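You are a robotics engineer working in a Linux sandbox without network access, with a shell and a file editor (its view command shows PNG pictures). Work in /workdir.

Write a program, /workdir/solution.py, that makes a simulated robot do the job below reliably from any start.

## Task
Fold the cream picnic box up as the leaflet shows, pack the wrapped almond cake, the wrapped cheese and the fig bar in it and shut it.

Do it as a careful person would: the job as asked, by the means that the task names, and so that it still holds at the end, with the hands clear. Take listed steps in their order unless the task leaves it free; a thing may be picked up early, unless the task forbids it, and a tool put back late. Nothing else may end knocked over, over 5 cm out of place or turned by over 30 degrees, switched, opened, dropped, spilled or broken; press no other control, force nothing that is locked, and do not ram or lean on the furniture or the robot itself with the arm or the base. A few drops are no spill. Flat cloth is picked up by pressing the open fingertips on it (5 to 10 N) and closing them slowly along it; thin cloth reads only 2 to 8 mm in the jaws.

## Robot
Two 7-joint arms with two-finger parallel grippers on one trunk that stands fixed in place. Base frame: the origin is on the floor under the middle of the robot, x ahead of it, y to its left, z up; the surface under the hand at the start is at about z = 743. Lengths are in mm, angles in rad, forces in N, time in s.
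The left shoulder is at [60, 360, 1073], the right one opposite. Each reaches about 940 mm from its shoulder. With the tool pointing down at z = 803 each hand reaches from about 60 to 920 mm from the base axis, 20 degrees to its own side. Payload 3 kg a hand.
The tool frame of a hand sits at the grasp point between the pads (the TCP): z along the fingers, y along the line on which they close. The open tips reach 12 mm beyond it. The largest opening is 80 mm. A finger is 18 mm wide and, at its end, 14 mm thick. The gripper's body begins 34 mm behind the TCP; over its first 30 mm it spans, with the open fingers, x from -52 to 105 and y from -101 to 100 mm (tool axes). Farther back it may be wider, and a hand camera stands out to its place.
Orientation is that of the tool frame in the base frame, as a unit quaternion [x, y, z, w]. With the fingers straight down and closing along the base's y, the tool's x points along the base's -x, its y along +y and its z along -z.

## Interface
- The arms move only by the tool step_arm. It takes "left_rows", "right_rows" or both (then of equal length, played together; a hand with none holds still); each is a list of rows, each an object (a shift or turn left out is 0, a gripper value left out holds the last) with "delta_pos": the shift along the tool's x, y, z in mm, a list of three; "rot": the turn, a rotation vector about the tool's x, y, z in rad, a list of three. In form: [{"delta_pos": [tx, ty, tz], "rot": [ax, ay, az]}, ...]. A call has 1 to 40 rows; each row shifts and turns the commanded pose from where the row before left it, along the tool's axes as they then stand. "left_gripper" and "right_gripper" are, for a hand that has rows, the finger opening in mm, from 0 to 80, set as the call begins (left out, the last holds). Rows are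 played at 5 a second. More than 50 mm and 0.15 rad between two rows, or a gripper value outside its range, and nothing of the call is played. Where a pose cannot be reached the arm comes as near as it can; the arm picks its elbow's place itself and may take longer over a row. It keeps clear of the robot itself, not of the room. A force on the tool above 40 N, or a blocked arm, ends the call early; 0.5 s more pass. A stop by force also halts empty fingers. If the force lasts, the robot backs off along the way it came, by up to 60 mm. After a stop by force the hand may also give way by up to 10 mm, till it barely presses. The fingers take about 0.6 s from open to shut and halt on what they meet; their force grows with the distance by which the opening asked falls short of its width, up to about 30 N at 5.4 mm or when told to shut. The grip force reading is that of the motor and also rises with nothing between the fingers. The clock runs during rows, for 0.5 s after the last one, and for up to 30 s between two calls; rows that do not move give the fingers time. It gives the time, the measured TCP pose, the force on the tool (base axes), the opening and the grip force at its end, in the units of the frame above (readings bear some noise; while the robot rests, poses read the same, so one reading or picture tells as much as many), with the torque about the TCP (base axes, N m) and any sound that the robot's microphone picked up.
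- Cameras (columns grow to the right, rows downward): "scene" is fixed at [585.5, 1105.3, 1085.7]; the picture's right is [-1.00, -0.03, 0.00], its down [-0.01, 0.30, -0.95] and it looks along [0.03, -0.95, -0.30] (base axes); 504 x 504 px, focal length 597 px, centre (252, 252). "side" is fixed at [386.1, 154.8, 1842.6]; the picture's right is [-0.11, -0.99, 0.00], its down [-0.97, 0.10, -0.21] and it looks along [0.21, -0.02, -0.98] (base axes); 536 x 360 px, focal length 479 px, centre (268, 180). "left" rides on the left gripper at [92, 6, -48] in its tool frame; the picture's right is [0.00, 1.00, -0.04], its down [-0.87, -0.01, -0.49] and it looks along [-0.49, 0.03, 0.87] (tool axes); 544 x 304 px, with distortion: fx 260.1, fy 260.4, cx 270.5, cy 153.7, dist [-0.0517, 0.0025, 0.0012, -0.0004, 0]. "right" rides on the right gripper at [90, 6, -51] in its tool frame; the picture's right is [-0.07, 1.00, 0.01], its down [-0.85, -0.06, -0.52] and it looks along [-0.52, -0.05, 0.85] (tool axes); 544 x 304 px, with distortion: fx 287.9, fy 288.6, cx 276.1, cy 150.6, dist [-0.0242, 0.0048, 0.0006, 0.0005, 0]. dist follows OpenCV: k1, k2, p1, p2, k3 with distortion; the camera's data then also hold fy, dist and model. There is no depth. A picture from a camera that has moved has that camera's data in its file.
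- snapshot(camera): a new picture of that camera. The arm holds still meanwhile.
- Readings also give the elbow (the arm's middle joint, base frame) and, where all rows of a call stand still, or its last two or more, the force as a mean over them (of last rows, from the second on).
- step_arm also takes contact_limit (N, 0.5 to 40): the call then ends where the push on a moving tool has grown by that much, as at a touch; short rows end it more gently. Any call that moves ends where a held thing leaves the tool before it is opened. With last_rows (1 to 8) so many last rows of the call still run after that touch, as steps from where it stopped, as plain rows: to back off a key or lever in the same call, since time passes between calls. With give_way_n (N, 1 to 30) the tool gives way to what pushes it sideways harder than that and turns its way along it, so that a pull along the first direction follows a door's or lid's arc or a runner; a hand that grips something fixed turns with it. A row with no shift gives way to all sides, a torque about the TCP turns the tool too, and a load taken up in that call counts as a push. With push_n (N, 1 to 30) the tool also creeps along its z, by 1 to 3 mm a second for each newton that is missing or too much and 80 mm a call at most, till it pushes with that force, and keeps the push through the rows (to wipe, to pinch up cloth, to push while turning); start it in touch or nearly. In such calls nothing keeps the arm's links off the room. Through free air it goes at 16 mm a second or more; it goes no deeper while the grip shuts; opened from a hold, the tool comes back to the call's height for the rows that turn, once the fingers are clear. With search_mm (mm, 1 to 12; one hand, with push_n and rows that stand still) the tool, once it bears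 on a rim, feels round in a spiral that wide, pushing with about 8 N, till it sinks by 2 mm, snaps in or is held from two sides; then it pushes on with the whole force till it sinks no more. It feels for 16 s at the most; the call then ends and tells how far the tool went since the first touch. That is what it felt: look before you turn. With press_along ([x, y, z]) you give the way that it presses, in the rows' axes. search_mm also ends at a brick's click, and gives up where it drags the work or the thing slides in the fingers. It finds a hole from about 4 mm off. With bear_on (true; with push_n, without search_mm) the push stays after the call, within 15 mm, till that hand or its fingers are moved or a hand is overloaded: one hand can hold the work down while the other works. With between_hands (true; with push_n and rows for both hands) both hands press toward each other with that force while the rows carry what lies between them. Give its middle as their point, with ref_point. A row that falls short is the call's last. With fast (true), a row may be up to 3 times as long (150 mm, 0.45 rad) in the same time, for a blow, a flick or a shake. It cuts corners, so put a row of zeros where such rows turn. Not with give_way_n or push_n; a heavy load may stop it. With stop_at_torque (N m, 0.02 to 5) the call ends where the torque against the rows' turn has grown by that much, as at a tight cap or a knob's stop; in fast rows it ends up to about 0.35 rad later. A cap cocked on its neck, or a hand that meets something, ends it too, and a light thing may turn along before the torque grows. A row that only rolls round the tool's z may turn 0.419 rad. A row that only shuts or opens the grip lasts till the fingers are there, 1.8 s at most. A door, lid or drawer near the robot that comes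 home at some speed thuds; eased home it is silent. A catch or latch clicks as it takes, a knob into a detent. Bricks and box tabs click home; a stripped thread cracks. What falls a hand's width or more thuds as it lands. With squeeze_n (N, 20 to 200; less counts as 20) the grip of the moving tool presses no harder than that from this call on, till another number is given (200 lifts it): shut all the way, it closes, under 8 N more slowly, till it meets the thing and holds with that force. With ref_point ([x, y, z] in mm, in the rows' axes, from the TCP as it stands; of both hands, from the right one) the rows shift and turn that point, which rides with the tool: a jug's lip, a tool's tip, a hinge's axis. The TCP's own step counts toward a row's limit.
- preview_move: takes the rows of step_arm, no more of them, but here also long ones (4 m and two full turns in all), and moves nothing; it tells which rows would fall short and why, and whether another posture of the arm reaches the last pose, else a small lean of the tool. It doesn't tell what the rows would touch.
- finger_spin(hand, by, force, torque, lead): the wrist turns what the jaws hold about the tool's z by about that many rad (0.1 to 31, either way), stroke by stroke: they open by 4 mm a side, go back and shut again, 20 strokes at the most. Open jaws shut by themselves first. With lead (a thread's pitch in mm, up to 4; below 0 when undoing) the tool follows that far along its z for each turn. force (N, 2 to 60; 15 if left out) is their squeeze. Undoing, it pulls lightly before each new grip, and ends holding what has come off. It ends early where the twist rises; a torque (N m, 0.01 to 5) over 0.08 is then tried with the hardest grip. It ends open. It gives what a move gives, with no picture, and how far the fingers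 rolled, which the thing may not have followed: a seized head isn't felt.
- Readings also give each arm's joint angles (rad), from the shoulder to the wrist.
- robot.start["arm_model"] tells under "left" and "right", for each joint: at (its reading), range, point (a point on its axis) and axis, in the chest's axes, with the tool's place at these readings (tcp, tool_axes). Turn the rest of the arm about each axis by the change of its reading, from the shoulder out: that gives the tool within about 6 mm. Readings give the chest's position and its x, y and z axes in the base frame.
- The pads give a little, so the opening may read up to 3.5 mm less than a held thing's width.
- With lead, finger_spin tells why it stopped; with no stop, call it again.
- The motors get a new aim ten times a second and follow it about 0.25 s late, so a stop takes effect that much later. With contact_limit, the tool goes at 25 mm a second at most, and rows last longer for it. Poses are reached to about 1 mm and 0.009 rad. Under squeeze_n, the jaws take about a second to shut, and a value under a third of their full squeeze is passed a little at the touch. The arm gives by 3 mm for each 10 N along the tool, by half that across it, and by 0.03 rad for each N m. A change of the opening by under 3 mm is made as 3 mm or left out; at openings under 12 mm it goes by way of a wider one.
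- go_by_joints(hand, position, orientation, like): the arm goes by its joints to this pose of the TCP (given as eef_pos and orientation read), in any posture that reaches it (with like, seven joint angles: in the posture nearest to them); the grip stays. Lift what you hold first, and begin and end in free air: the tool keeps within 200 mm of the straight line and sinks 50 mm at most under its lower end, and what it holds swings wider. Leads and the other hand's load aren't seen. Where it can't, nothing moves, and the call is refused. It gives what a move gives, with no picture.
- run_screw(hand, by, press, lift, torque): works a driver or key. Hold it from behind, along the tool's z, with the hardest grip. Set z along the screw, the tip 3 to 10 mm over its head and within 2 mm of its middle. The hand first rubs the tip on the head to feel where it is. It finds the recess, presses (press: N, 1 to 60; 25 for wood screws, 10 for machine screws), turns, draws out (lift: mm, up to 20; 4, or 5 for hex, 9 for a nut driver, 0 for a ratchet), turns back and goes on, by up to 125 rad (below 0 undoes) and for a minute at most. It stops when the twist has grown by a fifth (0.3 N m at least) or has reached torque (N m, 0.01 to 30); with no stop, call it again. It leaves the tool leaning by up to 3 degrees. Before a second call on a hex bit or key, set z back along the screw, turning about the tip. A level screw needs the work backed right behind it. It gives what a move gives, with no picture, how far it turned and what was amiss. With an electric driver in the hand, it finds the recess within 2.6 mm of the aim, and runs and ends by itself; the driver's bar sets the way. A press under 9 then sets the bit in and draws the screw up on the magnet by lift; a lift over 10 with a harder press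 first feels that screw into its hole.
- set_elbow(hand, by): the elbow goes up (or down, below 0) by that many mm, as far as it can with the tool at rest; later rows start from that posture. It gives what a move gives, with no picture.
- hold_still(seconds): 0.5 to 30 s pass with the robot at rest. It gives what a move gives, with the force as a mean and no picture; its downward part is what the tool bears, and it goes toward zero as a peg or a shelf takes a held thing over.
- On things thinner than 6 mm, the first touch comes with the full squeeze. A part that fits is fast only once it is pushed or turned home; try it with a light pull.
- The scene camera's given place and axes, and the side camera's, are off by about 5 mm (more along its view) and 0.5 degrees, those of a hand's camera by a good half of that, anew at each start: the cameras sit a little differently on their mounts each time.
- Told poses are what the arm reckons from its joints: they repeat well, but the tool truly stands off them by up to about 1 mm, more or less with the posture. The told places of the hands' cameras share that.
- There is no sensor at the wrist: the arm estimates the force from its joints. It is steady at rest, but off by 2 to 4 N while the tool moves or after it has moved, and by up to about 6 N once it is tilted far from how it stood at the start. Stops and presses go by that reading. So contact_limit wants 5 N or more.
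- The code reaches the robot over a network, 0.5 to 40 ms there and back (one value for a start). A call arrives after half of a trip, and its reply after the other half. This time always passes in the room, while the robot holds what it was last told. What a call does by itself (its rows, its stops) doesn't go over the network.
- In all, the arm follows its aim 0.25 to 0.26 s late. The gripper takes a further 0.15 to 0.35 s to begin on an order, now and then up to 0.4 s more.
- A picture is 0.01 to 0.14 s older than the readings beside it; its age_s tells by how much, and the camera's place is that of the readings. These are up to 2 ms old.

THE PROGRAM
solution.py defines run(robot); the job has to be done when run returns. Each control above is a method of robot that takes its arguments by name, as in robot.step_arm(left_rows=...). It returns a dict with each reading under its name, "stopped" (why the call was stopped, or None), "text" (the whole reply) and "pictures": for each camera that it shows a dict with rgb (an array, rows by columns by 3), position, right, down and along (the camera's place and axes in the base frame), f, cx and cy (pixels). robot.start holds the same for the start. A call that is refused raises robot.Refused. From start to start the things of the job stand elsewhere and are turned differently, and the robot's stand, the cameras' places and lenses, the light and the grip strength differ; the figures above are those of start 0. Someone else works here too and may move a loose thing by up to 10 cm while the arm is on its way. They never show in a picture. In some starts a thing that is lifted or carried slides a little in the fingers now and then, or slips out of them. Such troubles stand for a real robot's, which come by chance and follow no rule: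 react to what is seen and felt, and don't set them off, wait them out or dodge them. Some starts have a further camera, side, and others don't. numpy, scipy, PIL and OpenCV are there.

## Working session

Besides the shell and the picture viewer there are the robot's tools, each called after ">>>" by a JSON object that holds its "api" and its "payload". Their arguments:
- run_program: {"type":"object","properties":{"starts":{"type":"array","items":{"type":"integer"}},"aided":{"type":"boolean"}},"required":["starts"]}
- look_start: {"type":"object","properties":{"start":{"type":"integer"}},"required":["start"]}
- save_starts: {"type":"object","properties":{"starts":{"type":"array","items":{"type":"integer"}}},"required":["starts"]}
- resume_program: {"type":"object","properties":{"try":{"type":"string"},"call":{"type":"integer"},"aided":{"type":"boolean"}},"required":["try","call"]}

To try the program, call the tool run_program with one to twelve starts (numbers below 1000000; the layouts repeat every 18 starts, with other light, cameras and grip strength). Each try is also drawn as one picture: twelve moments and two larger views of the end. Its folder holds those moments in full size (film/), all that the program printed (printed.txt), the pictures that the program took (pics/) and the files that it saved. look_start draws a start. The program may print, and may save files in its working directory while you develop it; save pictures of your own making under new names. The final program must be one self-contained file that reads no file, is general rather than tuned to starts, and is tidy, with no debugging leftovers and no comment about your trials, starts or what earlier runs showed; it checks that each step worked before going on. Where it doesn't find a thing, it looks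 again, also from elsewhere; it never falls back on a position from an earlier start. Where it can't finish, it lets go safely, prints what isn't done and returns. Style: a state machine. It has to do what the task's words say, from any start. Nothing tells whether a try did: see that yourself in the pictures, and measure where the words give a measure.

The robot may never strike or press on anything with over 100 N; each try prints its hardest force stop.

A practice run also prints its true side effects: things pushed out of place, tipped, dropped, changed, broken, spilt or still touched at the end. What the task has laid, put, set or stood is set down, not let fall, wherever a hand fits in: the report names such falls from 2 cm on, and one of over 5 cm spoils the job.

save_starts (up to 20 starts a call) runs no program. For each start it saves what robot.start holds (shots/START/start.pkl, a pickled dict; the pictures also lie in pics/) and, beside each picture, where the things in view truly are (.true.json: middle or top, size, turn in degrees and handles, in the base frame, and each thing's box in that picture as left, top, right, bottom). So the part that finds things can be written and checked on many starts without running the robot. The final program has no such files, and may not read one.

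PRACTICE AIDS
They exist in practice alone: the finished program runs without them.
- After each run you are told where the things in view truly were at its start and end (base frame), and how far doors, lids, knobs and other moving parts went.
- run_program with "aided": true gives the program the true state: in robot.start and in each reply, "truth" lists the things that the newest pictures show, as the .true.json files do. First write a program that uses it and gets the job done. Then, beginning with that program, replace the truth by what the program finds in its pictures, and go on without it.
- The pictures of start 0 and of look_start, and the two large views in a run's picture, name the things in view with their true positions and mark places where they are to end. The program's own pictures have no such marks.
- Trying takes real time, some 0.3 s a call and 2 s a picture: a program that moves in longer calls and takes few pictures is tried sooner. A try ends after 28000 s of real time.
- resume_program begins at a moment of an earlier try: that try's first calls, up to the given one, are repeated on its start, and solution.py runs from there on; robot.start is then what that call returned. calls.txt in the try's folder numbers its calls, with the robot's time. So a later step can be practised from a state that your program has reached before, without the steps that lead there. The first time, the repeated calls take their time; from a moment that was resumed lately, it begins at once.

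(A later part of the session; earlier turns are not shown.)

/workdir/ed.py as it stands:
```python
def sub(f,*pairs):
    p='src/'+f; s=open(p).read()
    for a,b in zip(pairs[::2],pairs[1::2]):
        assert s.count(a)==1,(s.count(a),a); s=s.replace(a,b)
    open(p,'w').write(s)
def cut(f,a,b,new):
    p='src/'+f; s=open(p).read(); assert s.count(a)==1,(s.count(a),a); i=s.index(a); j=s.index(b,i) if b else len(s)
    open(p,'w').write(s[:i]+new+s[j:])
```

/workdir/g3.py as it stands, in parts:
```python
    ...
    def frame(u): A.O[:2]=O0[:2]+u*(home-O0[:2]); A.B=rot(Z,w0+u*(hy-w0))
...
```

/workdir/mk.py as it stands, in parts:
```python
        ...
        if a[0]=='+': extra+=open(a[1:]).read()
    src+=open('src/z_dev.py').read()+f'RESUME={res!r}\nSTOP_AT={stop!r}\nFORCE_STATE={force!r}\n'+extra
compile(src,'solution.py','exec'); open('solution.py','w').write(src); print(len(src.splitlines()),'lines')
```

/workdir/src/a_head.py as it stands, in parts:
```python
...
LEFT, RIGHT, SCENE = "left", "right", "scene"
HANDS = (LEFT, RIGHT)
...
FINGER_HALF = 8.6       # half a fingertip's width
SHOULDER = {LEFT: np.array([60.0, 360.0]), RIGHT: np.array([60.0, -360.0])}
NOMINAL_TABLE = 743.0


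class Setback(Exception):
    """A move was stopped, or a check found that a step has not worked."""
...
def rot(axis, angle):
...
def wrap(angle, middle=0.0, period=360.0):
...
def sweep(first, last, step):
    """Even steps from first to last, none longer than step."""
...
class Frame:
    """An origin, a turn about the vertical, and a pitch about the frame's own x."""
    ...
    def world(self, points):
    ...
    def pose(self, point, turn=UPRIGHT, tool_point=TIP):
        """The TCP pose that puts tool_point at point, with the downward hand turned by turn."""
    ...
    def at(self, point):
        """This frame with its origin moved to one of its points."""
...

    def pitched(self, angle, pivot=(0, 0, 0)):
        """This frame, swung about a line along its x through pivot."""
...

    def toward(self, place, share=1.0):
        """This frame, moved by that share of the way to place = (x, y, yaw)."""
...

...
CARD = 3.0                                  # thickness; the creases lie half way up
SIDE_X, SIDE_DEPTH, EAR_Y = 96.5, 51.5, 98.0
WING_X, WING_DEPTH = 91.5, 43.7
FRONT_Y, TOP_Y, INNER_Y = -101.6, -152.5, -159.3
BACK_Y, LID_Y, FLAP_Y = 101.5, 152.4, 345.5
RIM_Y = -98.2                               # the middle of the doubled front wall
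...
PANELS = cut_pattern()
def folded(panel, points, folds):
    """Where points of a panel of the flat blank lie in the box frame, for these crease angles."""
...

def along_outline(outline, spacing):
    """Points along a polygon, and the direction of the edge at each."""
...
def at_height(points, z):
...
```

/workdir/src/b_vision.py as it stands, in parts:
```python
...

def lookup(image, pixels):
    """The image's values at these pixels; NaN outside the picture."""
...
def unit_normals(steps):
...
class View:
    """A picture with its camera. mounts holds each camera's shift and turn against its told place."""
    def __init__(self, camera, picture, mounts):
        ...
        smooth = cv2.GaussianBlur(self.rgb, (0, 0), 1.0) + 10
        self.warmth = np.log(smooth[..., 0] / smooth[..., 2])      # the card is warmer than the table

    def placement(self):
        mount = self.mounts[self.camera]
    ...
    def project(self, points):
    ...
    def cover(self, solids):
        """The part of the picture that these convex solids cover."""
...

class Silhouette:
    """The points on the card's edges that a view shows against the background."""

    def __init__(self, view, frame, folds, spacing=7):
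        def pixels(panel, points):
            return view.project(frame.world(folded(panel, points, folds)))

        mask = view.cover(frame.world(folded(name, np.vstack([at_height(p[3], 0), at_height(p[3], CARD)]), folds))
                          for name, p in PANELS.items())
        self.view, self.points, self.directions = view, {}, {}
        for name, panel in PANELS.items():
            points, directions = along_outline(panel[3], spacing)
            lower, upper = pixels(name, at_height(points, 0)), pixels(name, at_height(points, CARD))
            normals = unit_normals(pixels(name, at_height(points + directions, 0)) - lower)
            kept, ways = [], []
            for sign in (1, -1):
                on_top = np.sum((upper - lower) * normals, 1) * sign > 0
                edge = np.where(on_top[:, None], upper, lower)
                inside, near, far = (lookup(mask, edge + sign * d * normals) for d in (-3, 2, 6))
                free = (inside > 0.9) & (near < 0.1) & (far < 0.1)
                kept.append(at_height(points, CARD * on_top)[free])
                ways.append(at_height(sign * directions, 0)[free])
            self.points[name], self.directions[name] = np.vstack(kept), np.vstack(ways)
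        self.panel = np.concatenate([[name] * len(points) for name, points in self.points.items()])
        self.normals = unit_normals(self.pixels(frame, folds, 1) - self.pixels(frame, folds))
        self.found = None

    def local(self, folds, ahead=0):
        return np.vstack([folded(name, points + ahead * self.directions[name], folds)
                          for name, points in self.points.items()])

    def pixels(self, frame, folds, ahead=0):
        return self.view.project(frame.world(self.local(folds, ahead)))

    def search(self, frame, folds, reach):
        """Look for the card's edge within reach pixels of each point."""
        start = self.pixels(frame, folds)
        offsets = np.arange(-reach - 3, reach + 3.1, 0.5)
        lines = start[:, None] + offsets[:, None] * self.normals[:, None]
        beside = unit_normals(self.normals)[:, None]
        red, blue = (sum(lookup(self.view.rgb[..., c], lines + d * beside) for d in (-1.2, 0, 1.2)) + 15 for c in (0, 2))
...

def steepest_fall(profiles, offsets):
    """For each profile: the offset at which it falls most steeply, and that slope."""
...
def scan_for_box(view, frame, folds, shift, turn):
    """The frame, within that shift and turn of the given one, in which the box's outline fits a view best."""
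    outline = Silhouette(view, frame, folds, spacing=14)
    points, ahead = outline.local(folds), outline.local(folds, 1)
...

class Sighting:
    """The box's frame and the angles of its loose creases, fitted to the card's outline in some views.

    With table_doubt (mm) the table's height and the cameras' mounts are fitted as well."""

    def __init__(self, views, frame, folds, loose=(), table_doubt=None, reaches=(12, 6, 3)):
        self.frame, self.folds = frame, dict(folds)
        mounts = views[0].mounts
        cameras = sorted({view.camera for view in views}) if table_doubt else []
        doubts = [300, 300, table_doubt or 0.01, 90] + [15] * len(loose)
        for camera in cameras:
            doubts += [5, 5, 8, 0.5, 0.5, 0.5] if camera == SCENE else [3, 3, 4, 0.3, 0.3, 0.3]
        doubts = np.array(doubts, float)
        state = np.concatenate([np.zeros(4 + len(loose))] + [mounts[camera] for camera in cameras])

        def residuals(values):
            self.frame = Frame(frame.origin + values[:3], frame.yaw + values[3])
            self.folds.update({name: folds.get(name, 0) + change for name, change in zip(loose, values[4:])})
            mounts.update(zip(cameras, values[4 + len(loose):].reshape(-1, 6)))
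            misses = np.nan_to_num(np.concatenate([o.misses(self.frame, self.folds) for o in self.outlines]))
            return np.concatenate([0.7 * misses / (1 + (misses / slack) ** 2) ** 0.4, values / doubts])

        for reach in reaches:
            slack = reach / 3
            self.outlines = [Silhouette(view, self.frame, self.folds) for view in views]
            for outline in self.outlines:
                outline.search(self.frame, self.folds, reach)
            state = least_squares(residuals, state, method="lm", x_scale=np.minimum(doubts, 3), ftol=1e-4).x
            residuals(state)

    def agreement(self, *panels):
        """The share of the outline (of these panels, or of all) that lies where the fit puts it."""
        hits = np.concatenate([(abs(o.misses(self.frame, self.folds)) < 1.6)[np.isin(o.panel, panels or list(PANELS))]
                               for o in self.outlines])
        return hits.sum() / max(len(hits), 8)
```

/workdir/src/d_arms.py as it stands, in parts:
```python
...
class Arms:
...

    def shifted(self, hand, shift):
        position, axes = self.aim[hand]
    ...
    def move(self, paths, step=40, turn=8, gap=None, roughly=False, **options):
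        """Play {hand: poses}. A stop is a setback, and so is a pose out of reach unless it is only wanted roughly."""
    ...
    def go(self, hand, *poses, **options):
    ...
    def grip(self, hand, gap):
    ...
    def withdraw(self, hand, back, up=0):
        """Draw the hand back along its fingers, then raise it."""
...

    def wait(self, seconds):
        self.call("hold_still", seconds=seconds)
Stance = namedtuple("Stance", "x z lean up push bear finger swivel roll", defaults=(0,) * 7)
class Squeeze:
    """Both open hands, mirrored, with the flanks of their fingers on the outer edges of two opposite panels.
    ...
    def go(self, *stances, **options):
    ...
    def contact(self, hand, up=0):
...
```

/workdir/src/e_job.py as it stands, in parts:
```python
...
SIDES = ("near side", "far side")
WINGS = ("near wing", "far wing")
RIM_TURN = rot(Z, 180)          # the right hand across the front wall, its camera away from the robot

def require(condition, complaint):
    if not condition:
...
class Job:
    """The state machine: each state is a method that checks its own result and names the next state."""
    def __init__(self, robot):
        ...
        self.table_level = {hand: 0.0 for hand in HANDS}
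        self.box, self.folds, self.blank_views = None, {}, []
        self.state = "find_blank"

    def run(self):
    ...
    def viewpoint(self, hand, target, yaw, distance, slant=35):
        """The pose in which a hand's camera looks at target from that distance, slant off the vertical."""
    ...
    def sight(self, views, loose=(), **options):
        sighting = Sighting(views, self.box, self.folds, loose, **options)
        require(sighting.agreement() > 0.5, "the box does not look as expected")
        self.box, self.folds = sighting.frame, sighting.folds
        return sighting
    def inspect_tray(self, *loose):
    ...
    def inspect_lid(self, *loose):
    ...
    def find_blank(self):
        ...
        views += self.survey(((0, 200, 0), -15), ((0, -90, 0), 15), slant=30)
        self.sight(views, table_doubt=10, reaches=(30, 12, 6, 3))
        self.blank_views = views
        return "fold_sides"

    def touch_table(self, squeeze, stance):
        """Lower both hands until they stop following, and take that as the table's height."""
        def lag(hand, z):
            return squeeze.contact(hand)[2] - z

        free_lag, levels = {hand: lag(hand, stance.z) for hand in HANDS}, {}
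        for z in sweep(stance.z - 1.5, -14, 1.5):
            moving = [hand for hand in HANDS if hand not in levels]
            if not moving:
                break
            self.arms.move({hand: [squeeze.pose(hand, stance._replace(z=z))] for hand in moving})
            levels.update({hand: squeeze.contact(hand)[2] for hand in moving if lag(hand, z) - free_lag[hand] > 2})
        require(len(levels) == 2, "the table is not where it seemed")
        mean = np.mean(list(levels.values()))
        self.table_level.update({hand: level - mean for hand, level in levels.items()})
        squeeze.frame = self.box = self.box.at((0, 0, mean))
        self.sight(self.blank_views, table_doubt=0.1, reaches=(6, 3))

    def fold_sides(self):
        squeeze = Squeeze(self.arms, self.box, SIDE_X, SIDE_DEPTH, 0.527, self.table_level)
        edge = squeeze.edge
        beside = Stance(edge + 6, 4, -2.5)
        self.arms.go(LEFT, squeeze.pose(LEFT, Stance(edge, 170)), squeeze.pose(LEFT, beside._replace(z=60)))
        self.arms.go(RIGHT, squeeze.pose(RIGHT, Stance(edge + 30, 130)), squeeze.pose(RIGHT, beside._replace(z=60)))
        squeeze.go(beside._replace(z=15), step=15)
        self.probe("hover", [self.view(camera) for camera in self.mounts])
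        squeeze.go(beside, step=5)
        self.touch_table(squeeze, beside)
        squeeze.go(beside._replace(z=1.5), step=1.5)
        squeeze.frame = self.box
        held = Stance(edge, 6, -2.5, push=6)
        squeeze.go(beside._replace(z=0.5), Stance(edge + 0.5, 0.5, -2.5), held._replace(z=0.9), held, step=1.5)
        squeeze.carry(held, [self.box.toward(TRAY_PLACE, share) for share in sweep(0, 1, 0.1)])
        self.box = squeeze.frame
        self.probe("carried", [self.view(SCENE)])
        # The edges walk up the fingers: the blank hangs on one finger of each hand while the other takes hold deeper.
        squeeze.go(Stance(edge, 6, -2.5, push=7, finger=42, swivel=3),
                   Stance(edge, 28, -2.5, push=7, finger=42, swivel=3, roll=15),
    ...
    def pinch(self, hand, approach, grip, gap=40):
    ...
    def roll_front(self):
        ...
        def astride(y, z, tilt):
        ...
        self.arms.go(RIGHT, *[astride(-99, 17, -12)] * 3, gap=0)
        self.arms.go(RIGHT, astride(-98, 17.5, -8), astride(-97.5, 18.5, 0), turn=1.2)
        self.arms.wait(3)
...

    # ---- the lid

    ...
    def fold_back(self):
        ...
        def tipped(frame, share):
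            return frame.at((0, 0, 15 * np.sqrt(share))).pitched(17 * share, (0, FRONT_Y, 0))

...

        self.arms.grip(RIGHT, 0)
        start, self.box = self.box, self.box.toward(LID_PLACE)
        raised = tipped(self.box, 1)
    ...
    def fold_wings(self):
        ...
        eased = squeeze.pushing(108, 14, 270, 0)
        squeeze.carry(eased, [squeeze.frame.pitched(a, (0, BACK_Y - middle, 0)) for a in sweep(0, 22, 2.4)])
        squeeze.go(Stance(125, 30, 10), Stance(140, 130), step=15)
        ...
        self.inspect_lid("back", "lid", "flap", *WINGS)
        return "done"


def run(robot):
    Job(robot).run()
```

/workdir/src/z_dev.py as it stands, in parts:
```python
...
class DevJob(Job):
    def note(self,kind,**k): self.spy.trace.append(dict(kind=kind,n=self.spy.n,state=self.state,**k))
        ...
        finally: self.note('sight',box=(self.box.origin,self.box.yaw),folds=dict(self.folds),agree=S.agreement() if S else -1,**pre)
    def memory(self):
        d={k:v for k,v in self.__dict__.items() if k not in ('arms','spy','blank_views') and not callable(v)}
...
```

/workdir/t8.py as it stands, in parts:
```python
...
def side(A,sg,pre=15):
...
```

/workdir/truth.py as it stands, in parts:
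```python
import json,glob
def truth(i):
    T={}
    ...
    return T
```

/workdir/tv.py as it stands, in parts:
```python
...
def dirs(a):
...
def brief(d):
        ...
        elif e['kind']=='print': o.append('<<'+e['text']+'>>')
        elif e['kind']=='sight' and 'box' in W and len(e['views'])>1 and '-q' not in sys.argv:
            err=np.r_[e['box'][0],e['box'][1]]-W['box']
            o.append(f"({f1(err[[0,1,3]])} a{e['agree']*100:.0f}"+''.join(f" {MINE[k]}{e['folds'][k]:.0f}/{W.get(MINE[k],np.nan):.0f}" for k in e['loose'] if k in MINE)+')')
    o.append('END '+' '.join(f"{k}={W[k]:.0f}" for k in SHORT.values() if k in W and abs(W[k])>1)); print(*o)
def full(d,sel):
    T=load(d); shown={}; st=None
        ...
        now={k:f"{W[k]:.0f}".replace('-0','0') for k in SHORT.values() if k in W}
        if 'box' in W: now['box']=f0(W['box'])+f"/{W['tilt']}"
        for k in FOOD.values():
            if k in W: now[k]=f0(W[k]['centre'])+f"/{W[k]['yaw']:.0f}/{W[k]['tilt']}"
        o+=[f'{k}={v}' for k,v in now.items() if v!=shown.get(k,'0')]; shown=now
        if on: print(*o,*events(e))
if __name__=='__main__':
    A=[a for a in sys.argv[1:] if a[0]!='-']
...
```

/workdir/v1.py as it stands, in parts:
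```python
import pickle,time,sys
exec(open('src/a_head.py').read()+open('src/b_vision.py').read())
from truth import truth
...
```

View /workdir/v/a.png

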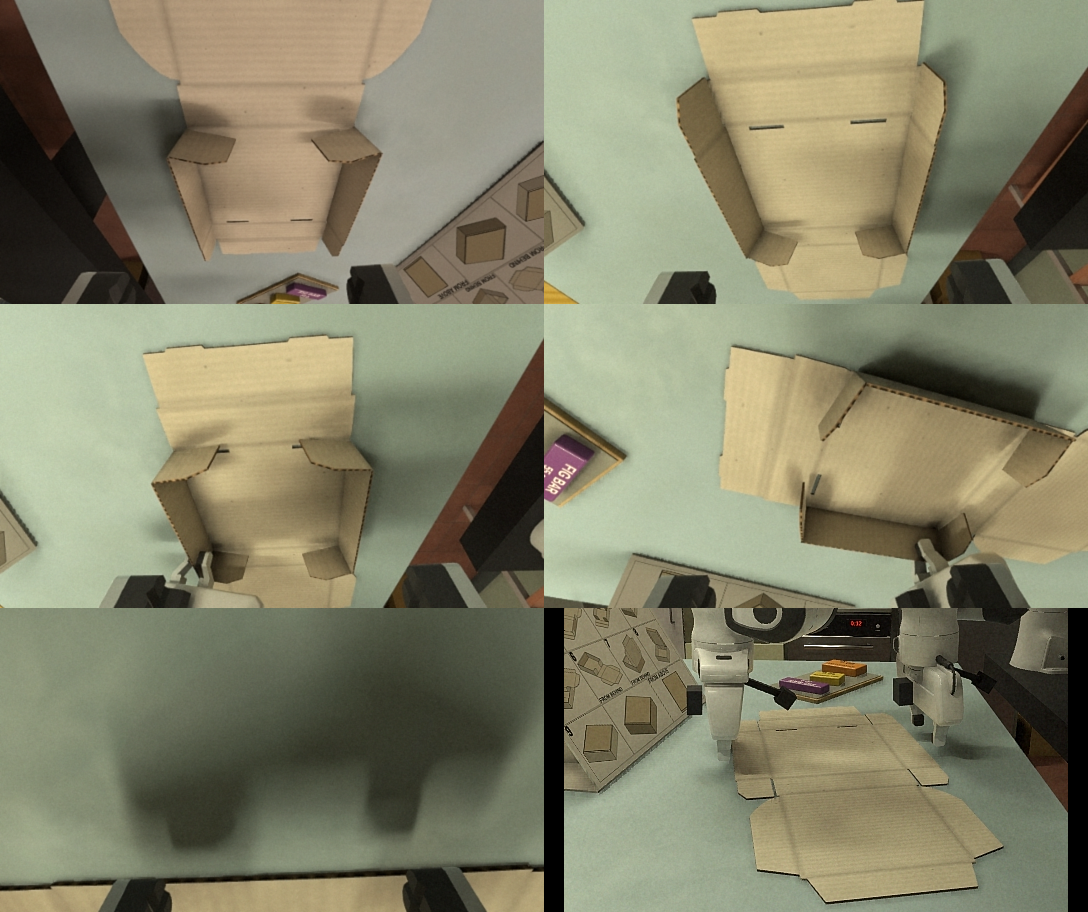

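```bash
cd /workdir && python3 - <<'E'
from ed import *
sub('a_head.py','''def along_outline(''','''def stretched(_, points, sizes):
    """Points of a food of the usual size, moved for one that is so many percent longer, wider and higher."""
    return np.asarray(points, float) * [1 + sizes.get(name, 0) / 100 for name in DIMENSIONS]


def along_outline(''')
sub('b_vision.py','''def lookup(image''','''# A thing made of flat slabs. place moves a slab's points for given values (crease angles, or sizes), which may be off
# by doubt. Against its background the thing has more of the colour strong and less of the colour weak.
Model = namedtuple("Model", "outlines thickness place doubt strong weak")
RED, GREEN, BLUE = np.eye(3, dtype=np.float32)
BOX = Model({name: panel[3] for name, panel in PANELS.items()}, CARD, folded, 15, RED, BLUE)


def lookup(image''',
'''      # the card is warmer than the table
''','''      # the card is warmer than the table
        self.slopes = np.gradient(np.log(smooth.sum(2)))[::-1]
''')
cut('b_vision.py','class Silhouette:','def steepest_fall','''class Silhouette:
    """The points on a model's edges that a view shows against the background."""

    def __init__(self, view, model, frame, values, spacing=7):
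        def pixels(slab, points, z):
            return view.project(frame.world(model.place(slab, at_height(points, z), values)))

        mask = view.cover(frame.world(model.place(name, np.vstack([at_height(o, 0), at_height(o, model.thickness)]), values))
                          for name, o in model.outlines.items())
        self.view, self.model, self.points, self.directions = view, model, {}, {}
        for name, outline in model.outlines.items():
            points, directions = along_outline(outline, spacing)
            lower, upper = pixels(name, points, 0), pixels(name, points, model.thickness)
            normals = unit_normals(pixels(name, points + directions, 0) - lower)
            kept, ways = [], []
            for sign in (1, -1):
                on_top = np.sum((upper - lower) * normals, 1) * sign > 0
                edge = np.where(on_top[:, None], upper, lower)
                inside, near, far = (lookup(mask, edge + sign * d * normals) for d in (-3, 2, 6))
                free = (inside > 0.9) & (near < 0.1) & (far < 0.1)
                kept.append(at_height(points, model.thickness * on_top)[free])
                ways.append(at_height(sign * directions, 0)[free])
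            self.points[name], self.directions[name] = np.vstack(kept), np.vstack(ways)
        self.slab = np.concatenate([[name] * len(points) for name, points in self.points.items()])
        self.normals = unit_normals(self.pixels(frame, values, 1) - self.pixels(frame, values))
        self.found = None

    def local(self, values, ahead=0):
        return np.vstack([self.model.place(name, points + ahead * self.directions[name], values)
                          for name, points in self.points.items()])

    def pixels(self, frame, values, ahead=0):
        return self.view.project(frame.world(self.local(values, ahead)))

    def search(self, frame, values, reach):
        """Look for the edge within reach pixels of each point, in a colour mix in which shadows do not show."""
        start = self.pixels(frame, values)
        offsets = np.arange(-reach - 3, reach + 3.1, 0.5)
        lines = start[:, None] + offsets[:, None] * self.normals[:, None]
        beside = unit_normals(self.normals)[:, None]
        strong, weak = (sum(lookup(image, lines + d * beside) for d in (-1.2, 0, 1.2)) + 15
                        for image in (self.view.rgb @ self.model.strong, self.view.rgb @ self.model.weak))
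        ratio = np.min(gaussian_filter1d(strong, 3, axis=1) / gaussian_filter1d(weak, 3, axis=1), 1, keepdims=True)
        where, steepness = steepest_fall((strong - ratio * weak) / np.max(strong, 1, keepdims=True), offsets)
        self.found = start + np.where((steepness > 0.025) & (abs(where) <= reach), where, np.nan)[:, None] * self.normals

    def misses(self, frame, values):
        return np.sum((self.found - self.pixels(frame, values)) * self.normals, 1)


''')
sub('b_vision.py','Silhouette(view, frame, folds, spacing=14)','Silhouette(view, BOX, frame, folds, spacing=14)')
cut('b_vision.py','class Sighting:',None,'''class Sighting:
    """A model's frame and its loose values, fitted to its outline in some views.

    The frame's height may be off by height_doubt. With calibrate, the cameras' mounts are fitted as well."""

    def __init__(self, views, model, frame, values, loose=(), height_doubt=0.01, calibrate=False, reaches=(12, 6, 3)):
        self.frame, self.values = frame, dict(values)
        mounts = views[0].mounts
        cameras = sorted({view.camera for view in views}) if calibrate else []
        doubts = [300, 300, height_doubt, 90] + [model.doubt] * len(loose)
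        for camera in cameras:
            doubts += [5, 5, 8, 0.5, 0.5, 0.5] if camera == SCENE else [3, 3, 4, 0.3, 0.3, 0.3]
        doubts = np.array(doubts, float)
        state = np.concatenate([np.zeros(4 + len(loose))] + [mounts[camera] for camera in cameras])

        def residuals(guess):
            self.frame = Frame(frame.origin + guess[:3], frame.yaw + guess[3], frame.pitch)
            self.values.update({name: values.get(name, 0) + change for name, change in zip(loose, guess[4:])})
            mounts.update(zip(cameras, guess[4 + len(loose):].reshape(-1, 6)))
            misses = np.nan_to_num(np.concatenate([o.misses(self.frame, self.values) for o in self.outlines]))
            return np.concatenate([0.7 * misses / (1 + (misses / slack) ** 2) ** 0.4, guess / doubts])

        for reach in reaches:
            slack = reach / 3
            self.outlines = [Silhouette(view, model, self.frame, self.values) for view in views]
            for outline in self.outlines:
                outline.search(self.frame, self.values, reach)
            state = least_squares(residuals, state, method="lm", x_scale=np.minimum(doubts, 3), ftol=1e-4).x
            residuals(state)

    def agreement(self, *slabs):
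        """The share of the outline (of these slabs, or of all) that lies where the fit puts it."""
        hits = np.concatenate([abs(o.misses(self.frame, self.values))[np.isin(o.slab, slabs or o.slab)] < 1.6
                               for o in self.outlines])
        return hits.sum() / max(len(hits), 8)


def crease_angle(views, frame, folds, panel, least, most):
    """The angle at which a panel's cut edges lie best on lines in the pictures, also in front of other card."""
    _, crease, outward, outline = PANELS[panel]
    points, directions = along_outline(outline, 4)
    cut = (points - crease) @ outward[:2] > 6

    def sharpness(angle):
        here, ahead = (frame.world(folded(panel, at_height(p[cut], CARD / 2), {**folds, panel: angle}))
                       for p in (points, points + directions))
        total = 0
        for view in views:
            pixels = view.project(here)
            normals = unit_normals(view.project(ahead) - pixels)
            across = pixels + np.multiply.outer(sweep(-3, 3, 1), normals)
            slope = sum(lookup(view.slopes[i], across) * normals[:, i] for i in (0, 1))
            total += np.minimum(abs(np.nan_to_num(slope)), 0.1).sum()
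        return total

    return max(sweep(least, most, 2), key=sharpness)

''')
sub('a_head.py','''NOMINAL_TABLE = 743.0
''','''NOMINAL_TABLE = 743.0
DIMENSIONS = ("length", "width", "height")
''')
open('src/c_food.py','w').write('''
# ---------------------------------------------------------------- the foods

FIG_BAR, CAKE, CHEESE = "fig bar", "almond cake", "cheese"
USUAL_SIZE = {FIG_BAR: (101, 32.5, 17), CAKE: (86, 50.5, 20.5), CHEESE: (68, 42, 18)}
BOARD = 10                                  # the serving board's thickness


def food_model(name):
    length, width, height = USUAL_SIZE[name]
    outline = np.array([(-1, -1), (1, -1), (1, 1), (-1, 1)]) * (length / 2, width / 2)
    colours = ((RED + BLUE) / 2, GREEN) if name == FIG_BAR else (RED, BLUE)
    return Model({name: outline}, height, stretched, 5, *colours)


def card_cast(views, frame):
    """The colour cast of the camera that took these views of the flat blank."""
    middle = frame.world(at_height([(-80, -190), (80, -190), (80, 330), (-80, 330)], CARD))
    pixels = np.vstack([view.rgb[view.cover([middle]) > 0] for view in views])
    colour = np.median(pixels, 0) / (1, 0.92, 0.78)
    return colour / colour.mean()


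def wrapper_likeness(name, rgb):
    """From 0 to 1: how much each colour is that of the food's purple, orange or yellow wrapper."""
    red, green, blue = np.moveaxis(rgb + 6, -1, 0)
    if name == FIG_BAR:
        return np.interp(np.log(np.minimum(red, blue) / green), (0.04, 0.16), (0, 1))
    hue = (green - blue) / np.maximum(red - blue, 1)
    band = (0.15, 0.3, 0.57, 0.66) if name == CAKE else (0.58, 0.68, 1.1, 1.3)
    return np.interp(np.log(red / blue), (0.45, 0.8), (0, 1)) * np.interp(hue, band, (0, 1, 1, 0))


def spot_food(name, views, casts, table):
    """The frame of the patch that looks most like the food when seen from above, and a score up to 1."""
    cell, (length, width, height) = 4, USUAL_SIZE[name]
    ground = np.stack(np.broadcast_arrays(*np.ogrid[200:1000:cell, -620:620:cell], table + BOARD + height / 2), -1)
    layers = np.array([lookup(wrapper_likeness(name, cv2.blur(view.rgb, (3, 3)) / casts[view.camera]), view.project(ground))
                       for view in views])
    likeness = np.nansum(layers, 0) / np.maximum(np.isfinite(layers).sum(0), 1)
    offsets = np.stack(np.broadcast_arrays(*np.ogrid[-84:85:cell, -84:85:cell], 0), -1)
    best = (-1, None)
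    for yaw in range(0, 180, 10):
        beyond = np.max(abs(offsets @ rot(Z, yaw))[..., :2] - (length / 2, width / 2), -1)
        patch, ring = beyond < 0, (beyond > 10) & (beyond < 24)
        scores = cv2.filter2D(likeness, -1, patch / patch.sum() - 2 * ring / ring.sum())
        if scores.max() > best[0]:
            best = (scores.max(), Frame(ground.reshape(-1, 3)[scores.argmax()] - Z * height / 2, yaw))
    return best[::-1]

''')
sub('e_job.py','Sighting(views, self.box, self.folds, loose, **options)','Sighting(views, BOX, self.box, self.folds, loose, **options)','sighting.frame, sighting.folds','sighting.frame, sighting.values',
'table_doubt=10,','height_doubt=10, calibrate=True,','table_doubt=0.1,','calibrate=True,')
E
cat > vl.py <<'E'
import pickle,time,sys,glob
exec(''.join(open(f).read() for f in sorted(glob.glob('src/[a-y]_*.py'))))
from truth import truth
from tv import load,dirs,MINE,f0,f1
np.set_printoptions(precision=1,suppress=True,linewidth=200)
def views(T,ns,mounts):
    P={e['n']:e for e in T if 'pic' in e}
    return [View(P[n]['args']['camera'],dict(P[n]['pic'],rgb=cv2.imdecode(P[n]['pic']['rgb'],1)),mounts) for n in ns]
E
cat > v2.py <<'E'
from vl import *
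for d in dirs('52')+dirs('53_0'):
    T=load(d)
    for e in T:
        if e['kind']=='sight' and e['state'] in('fold_sides','fold_back_ears','fold_front_ears') and e['loose']:
            V=views(T,e['views'],dict(e['mounts'])); t=time.time()
            print(d,e['state'],[f"{MINE[p]} {crease_angle(V,Frame(*e['box']),e['folds'],p,-10,130):.0f}/{e['W'][MINE[p]]:.0f}" for p in PANELS if 'ear' in p],round(time.time()-t,1))
N={FIG_BAR:'fig bar',CAKE:'wrapped almond cake',CHEESE:'wrapped cheese'}
for i in list(range(19))+[26,34,35,39,44,1001,1002,5003]:
    s=pickle.load(open(f'shots/{i}/start.pkl','rb')); m={c:np.zeros(6) for c in (LEFT,RIGHT,SCENE)}; T=truth(i); V=View(RIGHT,s['pictures'][RIGHT],m); o=[]
    for k,n in N.items():
        t=T[n]; uv=V.project(np.array(t['centre'],float)); seen=30<uv[0]<514 and 30<uv[1]<274
        f,sc=spot_food(k,[V],{RIGHT:np.ones(3)},T['box']['centre'][2]-1.7)
        if seen:
            S=Sighting([V],food_model(k),f,{},DIMENSIONS,reaches=(12,6,3))
            o.append(f"{sc:.2f} {np.linalg.norm(f.origin[:2]-t['centre'][:2]):.0f}>{np.linalg.norm(S.frame.origin[:2]-t['centre'][:2]):.0f} {wrap(S.frame.yaw-t['yaw'],0,180):.0f}d w{stretched(0,USUAL_SIZE[k],S.values)[1]-t['size'][1]:.1f} a{S.agreement():.1f}")
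        else: o.append(f'({sc:.2f})')
    print(i,*o,sep=' | ')
E
python3 v2.py
```

```text
runs/052_start0 fold_sides ['L 76/77', 'LW -4/0', 'LF 0/-0', 'LB -2/0', 'RF 0/-0', 'RB 0/0'] 0.2
runs/052_start0 fold_back_ears ['L 78/77', 'LW -4/0', 'LF 0/-0', 'LB 96/95', 'RF 0/-0', 'RB 92/90'] 0.2
runs/052_start0 fold_front_ears ['L 74/74', 'LW -4/0', 'LF 70/72', 'LB 94/94', 'RF 72/74', 'RB 88/90'] 0.2
runs/052_start12 fold_sides ['L 76/76', 'LW -6/0', 'LF 0/-0', 'LB -2/0', 'RF 0/-0', 'RB 0/0'] 0.2
runs/052_start12 fold_back_ears ['L 76/77', 'LW -6/0', 'LF 0/-0', 'LB 96/94', 'RF 0/-0', 'RB 94/91'] 0.2
runs/052_start12 fold_front_ears ['L 66/74', 'LW -8/0', 'LF 70/72', 'LB 96/94', 'RF 74/75', 'RB 90/91'] 0.2
runs/053_start0 fold_sides ['L 78/78', 'LW -4/0', 'LF 0/-1', 'LB -2/-1', 'RF 0/-0', 'RB 0/0'] 0.2
runs/053_start0 fold_back_ears ['L 78/78', 'LW -4/0', 'LF 0/-1', 'LB 96/95', 'RF 0/-0', 'RB 92/90'] 0.2
runs/053_start0 fold_front_ears ['L 74/75', 'LW -4/0', 'LF 70/72', 'LB 94/94', 'RF 74/76', 'RB 86/89'] 0.2
0 | 0.37 9>3 -0d w-2.8 a0.8 | (0.35) | (0.70)
1 | 0.94 6>14 -3d w1.5 a0.5 | 0.94 4>1 -0d w-2.6 a0.8 | 0.99 4>6 1d w-3.6 a1.0
2 | 0.97 1>1 -1d w-5.1 a0.8 | 0.97 5>4 0d w-0.1 a1.0 | 0.96 4>1 -0d w-4.6 a1.0
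3 | (0.14) | (0.58) | (0.06)
4 | 0.79 5>6 -0d w-1.9 a1.0 | 0.84 1>2 0d w0.5 a0.7 | 0.95 4>3 -0d w-1.0 a0.8
5 | (0.75) | 0.97 6>3 0d w0.5 a0.7 | 0.74 6>8 -0d w1.7 a0.7
6 | 0.90 7>5 1d w-1.3 a0.8 | 0.95 7>5 -0d w-1.8 a0.8 | 0.96 4>1 0d w-1.6 a0.8
7 | 0.95 5>3 -0d w1.1 a0.5 | 0.99 2>2 0d w-3.0 a0.8 | 0.98 4>2 -0d w1.1 a0.5
8 | 0.85 7>7 -0d w-3.9 a1.0 | (0.05) | (0.92)
9 | 0.49 5>3 0d w-0.3 a1.0 | 0.99 1>10 0d w1.0 a0.7 | 0.99 3>4 -0d w-0.7 a1.0
10 | 0.98 5>26 1d w1.5 a0.3 | 0.98 4>4 1d w-3.0 a0.9 | 0.98 6>4 0d w-1.2 a1.0
11 | (0.00) | 0.98 4>5 -1d w-2.8 a1.0 | (0.54)
12 | 0.49 12>2 -1d w2.5 a0.2 | (0.79) | 0.33 20>24 67d w-2.0 a0.1
13 | 0.81 6>3 0d w-2.9 a1.0 | 0.35 6>4 1d w-2.1 a1.0 | 0.98 0>3 -0d w-2.0 a0.7
14 | (0.17) | 0.98 5>6 -0d w-8.0 a1.0 | 0.99 7>6 -0d w-2.8 a1.0
15 | 0.98 8>4 0d w0.5 a0.6 | 0.95 5>4 1d w-1.7 a1.0 | 0.99 8>5 -0d w-2.4 a0.7
16 | 0.92 5>11 -1d w-1.6 a0.9 | 0.31 1>5 -1d w-4.5 a0.8 | 0.94 1>4 -1d w-1.4 a1.0
17 | 0.78 6>4 0d w-2.1 a0.6 | 0.90 5>6 -0d w-3.2 a0.9 | 0.99 7>13 -0d w1.0 a0.6
18 | 0.82 6>2 -0d w-1.6 a0.6 | (0.31) | (0.34)
26 | 0.80 3>2 -0d w-1.8 a0.6 | (0.18) | 0.87 4>2 -0d w-1.5 a0.8
34 | 0.63 5>8 -1d w1.4 a0.6 | (0.18) | (0.72)
35 | 0.90 0>0 -0d w-2.1 a0.6 | 0.97 1>0 -0d w-4.4 a0.7 | 0.95 3>9 -0d w1.0 a0.6
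39 | 0.64 3>4 -1d w-2.3 a1.0 | (0.06) | (0.69)
44 | 0.91 6>9 0d w-0.5 a0.6 | 0.92 7>6 -0d w-3.6 a1.0 | 0.95 7>7 -1d w-1.6 a0.8
1001 | (0.37) | 0.86 2>4 0d w-2.0 a0.8 | 0.44 7>3 -1d w-2.8 a1.0
1002 | 0.90 9>3 0d w2.5 a0.5 | 0.91 9>6 -1d w-2.0 a0.8 | 1.00 7>5 -0d w-2.2 a0.7
5003 | 0.80 4>4 0d w-4.0 a1.0 | 0.98 5>4 -0d w-3.8 a0.7 | 0.98 4>12 0d w0.9 a0.7
```

```bash
cd /workdir && python3 - <<'E'
from ed import *
cut('a_head.py','    def pitched(','    def toward','''    def swung(self, pivot, yaw=0, pitch=0):
        """This frame, turned about one of its points."""
        return Frame(self.world(pivot), self.yaw + yaw, self.pitch + pitch).at(np.negative(pivot))

''')
sub('d_arms.py','''    def wait(self''','''    def touch_down(self, *hands):
        """Lower these hands in small steps until each stays behind its aim, resting on what is under it."""
        def lag(hand):
            return self.pose(hand)[0][2] - self.aim[hand][0][2]

        free_lag = {hand: lag(hand) for hand in hands}
        for _ in range(12):
            self.move({hand: [self.shifted(hand, -1.5 * Z)] for hand in hands})
            hands = [hand for hand in hands if lag(hand) - free_lag[hand] < 2]
            if not hands:
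                return
        raise Setback("the table is not where it seemed")

    def wait(self''',
'''    def shifted(''','''    def grip_force(self, hand):
        return self.reading[hand + "_gripper_force"]

    def shifted(''')
sub('e_job.py','.pitched(17 * share, (0, FRONT_Y, 0))','.swung((0, FRONT_Y, 0), pitch=17 * share)',
'.pitched(a, (0, BACK_Y - middle, 0))','.swung((0, BACK_Y - middle, 0), pitch=a)',
'''        self.box, self.folds, self.blank_views = None, {}, []
''','''        self.box, self.folds, self.blank_views, self.casts = None, {}, [], {}
        self.food, self.packed = None, {}
''',
'''WINGS = (''','''SLOTS = {FIG_BAR: (0, -44, 0), CAKE: (-34, 32, 90), CHEESE: (38, 32, 90)}      # (x, y, yaw) in the tray
WINGS = (''',
'''def require(''','''Food = namedtuple("Food", "name frame size")


def require(''')
cut('e_job.py','        self.blank_views = views\n','        held = Stance(edge, 6','''        self.blank_views = views
        self.casts = {camera: card_cast([v for v in views if v.camera == camera], self.box) for camera in self.mounts}
        return "fold_sides" if self.room_between_arms() > 5 else "turn_blank"

    def room_between_arms(self):
        """The angle by which the near side lies to the right of the left arm when that reaches for the far side."""
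        x, y = self.box.world((SIDE_X + SIDE_DEPTH, 0, 0))[:2] - SHOULDER[LEFT]
        return self.box.yaw - np.degrees(np.arctan2(y, x))

    def turn_blank(self):
        """Push the lid's end of the blank toward the robot, so that it swings round its other end."""
        squeeze = Squeeze(self.arms, self.box.at((0, 225, 0)), WING_X, WING_DEPTH, 0, self.table_level)
        beside = Stance(squeeze.edge + 8, 5, -12)
        self.arms.go(RIGHT, self.arms.shifted(RIGHT, -120 * Y), roughly=True)
        self.arms.go(LEFT, squeeze.pose(LEFT, beside._replace(x=60, z=120)), squeeze.pose(LEFT, beside._replace(z=40)), gap=0)
        self.arms.go(LEFT, squeeze.pose(LEFT, beside), step=6)
        self.arms.touch_down(LEFT)
        beside = beside._replace(z=squeeze.contact(LEFT)[2] + 0.9)
        self.arms.go(LEFT, squeeze.pose(LEFT, beside._replace(z=beside.z + 1)))
        turns = sweep(0, 15 - self.room_between_arms(), 1)
        self.arms.go(LEFT, *[squeeze.pose(LEFT, beside, squeeze.frame.swung((0, -370, 0), yaw=a)) for a in turns])
        self.arms.withdraw(LEFT, 40, 100)
        return "find_blank"

    def fold_sides(self):
        squeeze = Squeeze(self.arms, self.box, SIDE_X, SIDE_DEPTH, 0.527, self.table_level)
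        edge = squeeze.edge
        beside = Stance(edge + 6, 4, -2.5)
        self.arms.move({LEFT: [self.box.pose((100, 200, 200))], RIGHT: [self.box.pose((-170, -90, 60))]}, roughly=True)
        self.arms.go(RIGHT, squeeze.pose(RIGHT, beside._replace(z=20)), step=20)
        self.arms.go(LEFT, self.box.pose((130, 0, 140)), squeeze.pose(LEFT, beside._replace(z=20)), step=25)
        self.probe("hover", [self.view(SCENE)])
        squeeze.go(beside, step=5)
        self.arms.touch_down(*HANDS)
        levels = [squeeze.contact(hand)[2] for hand in HANDS]
        self.table_level.update(zip(HANDS, levels - np.mean(levels)))
        squeeze.frame = self.box = self.box.at((0, 0, np.mean(levels)))
        squeeze.go(beside._replace(z=1.5), step=1.5)
        squeeze.frame = self.sight(self.blank_views, calibrate=True, reaches=(6, 3)).frame
''')
cut('e_job.py','        self.arms.go(RIGHT, astride(-98, 17.5, -8)','    # ---- the lid','''        self.arms.go(RIGHT, astride(-98, 18, -3), turn=1.5)
        return "lock_front"

    def rim_grip(self, frame, height=20, x=0):
        return frame.pose((x, RIM_Y, height), RIM_TURN)

    def lock_front(self):
        """Press the rolled wall down with the palm and pinch it, until its tabs click into the floor."""
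        self.arms.grip(RIGHT, 13.5)
        self.arms.go(RIGHT, self.rim_grip(self.box, 14, -30), step=4)
        self.arms.go(RIGHT, self.rim_grip(self.box, 5, -30), step=1.5)
        self.arms.grip(RIGHT, 0)
        self.arms.wait(3)
        self.arms.grip(RIGHT, 16)
        self.arms.go(RIGHT, self.rim_grip(self.box, 2, -30), step=1)
        require(self.arms.clicks >= 2, "the front wall's tabs have not clicked")
        self.arms.grip(RIGHT, 40)
        self.arms.withdraw(RIGHT, 90)
        self.arms.grip(LEFT, 40)
        self.arms.withdraw(LEFT, 40, 60)
        self.folds.update({"front": 90, "top": 81, "inner": 98, "near front ear": 90, "far front ear": 90},
                          **dict.fromkeys(SIDES, 89))
        self.inspect_tray()
        return "fold_back"

''')
sub('e_job.py','''        self.arms.grip(RIGHT, 0)
        start, self.box''','''        self.pinch(RIGHT, self.rim_grip(self.box, 90), self.rim_grip(self.box))
        start, self.box''')
cut('e_job.py','''        return "done"''','def run(robot)','''        return "find_food"

    # ---- packing

    def fit_food(self, name, frame, views, **options):
        sighting = Sighting(views, food_model(name), frame, {}, DIMENSIONS, **options)
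        return Food(name, sighting.frame, stretched(name, USUAL_SIZE[name], sighting.values)), sighting

    def food_grip(self, frame, height):
        """The pose with the fingers across a food, the tips that high over its underside."""
        return Frame(frame.origin, wrap(frame.yaw, 35, 180)).pose((0, 0, height))

    def find_food(self):
        name = next(name for name in SLOTS if name not in self.packed)
        table = self.box.origin[2]
        self.arms.go(LEFT, self.box.pose((100, 330, 260)))
        views = []
        for x, y, yaw in ((620, -170, 0), (600, -230, 70), (550, -380, -20), (560, 100, 60)):
            self.arms.go(RIGHT, self.viewpoint(RIGHT, np.array([x, y, table]), yaw, 420, 25), gap=80, roughly=True)
            views.append(self.view(RIGHT))
            frame, score = spot_food(name, views, self.casts, table)
            if score > 0.75:
                break
        require(score > 0.3, f"the {name} is not to be seen")
        views = []
        for yaw in (-30, 30, 95):
            self.arms.go(RIGHT, self.viewpoint(RIGHT, frame.origin, yaw, 230), roughly=True)
            views.append(self.view(RIGHT))
        frame, score = spot_food(name, views, self.casts, table)
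        food, _ = self.fit_food(name, frame, views, height_doubt=8, reaches=(16, 8, 4))
        self.arms.go(RIGHT, self.food_grip(food.frame, 100), self.food_grip(food.frame, 55))
        views.append(self.view(RIGHT))
        self.food, sighting = self.fit_food(name, food.frame, views, height_doubt=8, reaches=(12, 6, 4))
        return "pick_food"

    def pick_food(self):
        name, frame, (_, width, _) = self.food
        self.arms.go(RIGHT, self.food_grip(frame, 35), gap=width + 10)
        self.arms.go(RIGHT, self.food_grip(frame, 7), step=5)
        for gap in np.arange(width + 3.5, width - 7, -0.4):
            self.arms.grip(RIGHT, gap + 4.5)
            self.arms.grip(RIGHT, gap)
            if self.arms.grip_force(RIGHT) > 1.7:
                break
        self.arms.wait(0.5)
        self.arms.wait(0.5)
        self.arms.go(RIGHT, self.food_grip(frame, 19), step=4)
        self.probe("lifted", [self.view(RIGHT)])
        return "place_food"

    def place_food(self):
        x, y, yaw = SLOTS[self.food.name]
        slot = Frame(self.box.world((x, y, CARD)), self.box.yaw + yaw)
        self.arms.go(RIGHT, self.food_grip(self.food.frame, 85), slot.pose((0, 0, 92)), slot.pose((0, 0, 27)), step=20, turn=6)
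        self.arms.go(RIGHT, slot.pose((0, 0, 8)), step=5)
        self.arms.grip(RIGHT, self.food.size[1] + 9)
        self.arms.withdraw(RIGHT, 110)
        self.probe("placed", [self.view(RIGHT)])
        self.packed[self.food.name] = self.food._replace(frame=slot)
        return "find_food" if len(self.packed) < len(SLOTS) else "shut_lid"

    # ---- shutting

    def shut_lid(self):
        """Swing the lid over with the left hand, tuck the flap in with the right, and press the lid home."""
        def bends(swing, flap=0):
            back = min(90, swing - np.interp(swing, (24, 98), (-2, 8)))
            return {"back": back, "lid": swing - back, "flap": flap}

        def on_lid(swing, reach, off=0):
            return folded("lid", (0, LID_Y + reach, -off), bends(swing))

        def hooking(swing, reach=173, tilt=None):
            tilt = tilt or np.interp(swing, (24, 90, 120, 150), (58, 10, 10, 36))
            off = 20 * np.tan(np.radians(max(0, 90 - swing - tilt)))
            return self.box.pose(on_lid(swing, reach, off), rot(X, -tilt), (0, 40, 12))

        def pressing(swing, tilt=None):
            """One finger presses on the lid; without a tilt given, the other stands behind the back wall."""
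            point = on_lid(swing, 70)
            tilt = tilt or np.degrees(np.arccos((BACK_Y + 2 - point[1]) / 80))
            return self.box.pose(point, rot(X, -tilt), (0, -40, 12))

        def in_front(y, z, corner=-FINGER_HALF):
            return self.box.pose((0, y, z), rot(X, 30) @ rot(Z, 90), (corner, 0, 12))

        def tucking(swing, flap):
            reach = min(30, on_lid(swing, FLAP_Y - LID_Y, -CARD / 2)[2] - 71)
            return in_front(*folded("flap", (0, FLAP_Y + reach, 0), bends(swing, flap))[1:])

        self.inspect_lid("back", "lid")
        self.arms.go(RIGHT, in_front(-150, 110), in_front(-125, 42), gap=60)
        self.arms.go(RIGHT, in_front(FRONT_Y - 3, 42), step=8)
        self.arms.go(LEFT, self.box.pose((0, 400, 260), rot(X, -30)), hooking(17, 260), gap=80)
        self.arms.go(LEFT, hooking(17), step=20)
        self.arms.go(LEFT, *[hooking(a) for a in sweep(20, 120, 3.5)])
        self.arms.go(RIGHT, in_front(-170, 50), in_front(-190, 115), step=25)
        self.arms.go(LEFT, *[hooking(a) for a in sweep(123, 150, 3)])
        self.arms.go(LEFT, hooking(150, 95), hooking(150, 90, 27), pressing(150, 27), step=10)
        self.arms.go(LEFT, pressing(150), pressing(156), pressing(161), step=4, turn=3)
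        self.arms.go(RIGHT, tucking(161, 30), step=20)
        self.arms.go(RIGHT, *[tucking(161, a) for a in sweep(36, 102, 6)])
        swings = sweep(162, 171, 1)
        self.arms.move({LEFT: [pressing(a) for a in swings], RIGHT: [tucking(a, 102) for a in swings]})
        self.arms.go(RIGHT, in_front(-110, 75), in_front(-110, 110), step=8)
        self.arms.go(LEFT, *[pressing(a) for a in sweep(172, 179, 1)])
        self.arms.go(RIGHT, in_front(-78, 95, FINGER_HALF), in_front(-78, 66, FINGER_HALF), step=10)
        self.arms.go(RIGHT, in_front(-78, 52, FINGER_HALF), step=2)
        self.arms.wait(4)
        self.arms.withdraw(LEFT, 60, 100)
        self.arms.withdraw(RIGHT, 0, 120)
        self.folds.update(back=88, lid=92, flap=87)
        self.inspect_tray("back", "lid")
        return "done"


''')
sub('z_dev.py','    def memory(self):','''    def fit_food(self,name,frame,views,**o):
        f,S=Job.fit_food(self,name,frame,views,**o)
        self.note('food',name=name,views=[v.n for v in views],frame0=(frame.origin,frame.yaw),frame=(f.frame.origin,f.frame.yaw),size=f.size,agree=S.agreement(),mounts=dict(self.mounts),casts=self.casts,options=o); return f,S
    def memory(self):''')
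s=open('tv.py').read()
s=s.replace("        elif e['kind']=='sight' and","""        elif e['kind']=='food' and len(e['views'])>3 and '-q' not in sys.argv:
            t=W[{'fig bar':'fig','almond cake':'cake'}.get(e['name'],e['name'])]; c=e['frame'][0]-t['centre']+(0,0,t['size'][2]/2)
            o.append(f"({e['name'][:3]} {f0(c)} {(e['frame'][1]-t['yaw']+90)%180-90:.0f}d s{f1(e['size']-t['size'])} a{e['agree']*100:.0f})")
        elif e['kind']=='sight' and""").replace("f1(err[[0,1,3]])","f0(err[:3])+f',{err[3]:.1f}'")
s=s.replace("); print(*o)\ndef full",""")
    if 'box' in W:
        B=Rot.from_euler('z',W['box'][3],degrees=True).as_matrix()
        o+=[f"{k}({f0((W[k]['centre']-W['box'][:3])@B)})" for k in FOOD.values() if k in W]
    print(*o)
def full""")
open('tv.py','w').write(s)
E
python3 mk.py
```

```text
1111 lines
```

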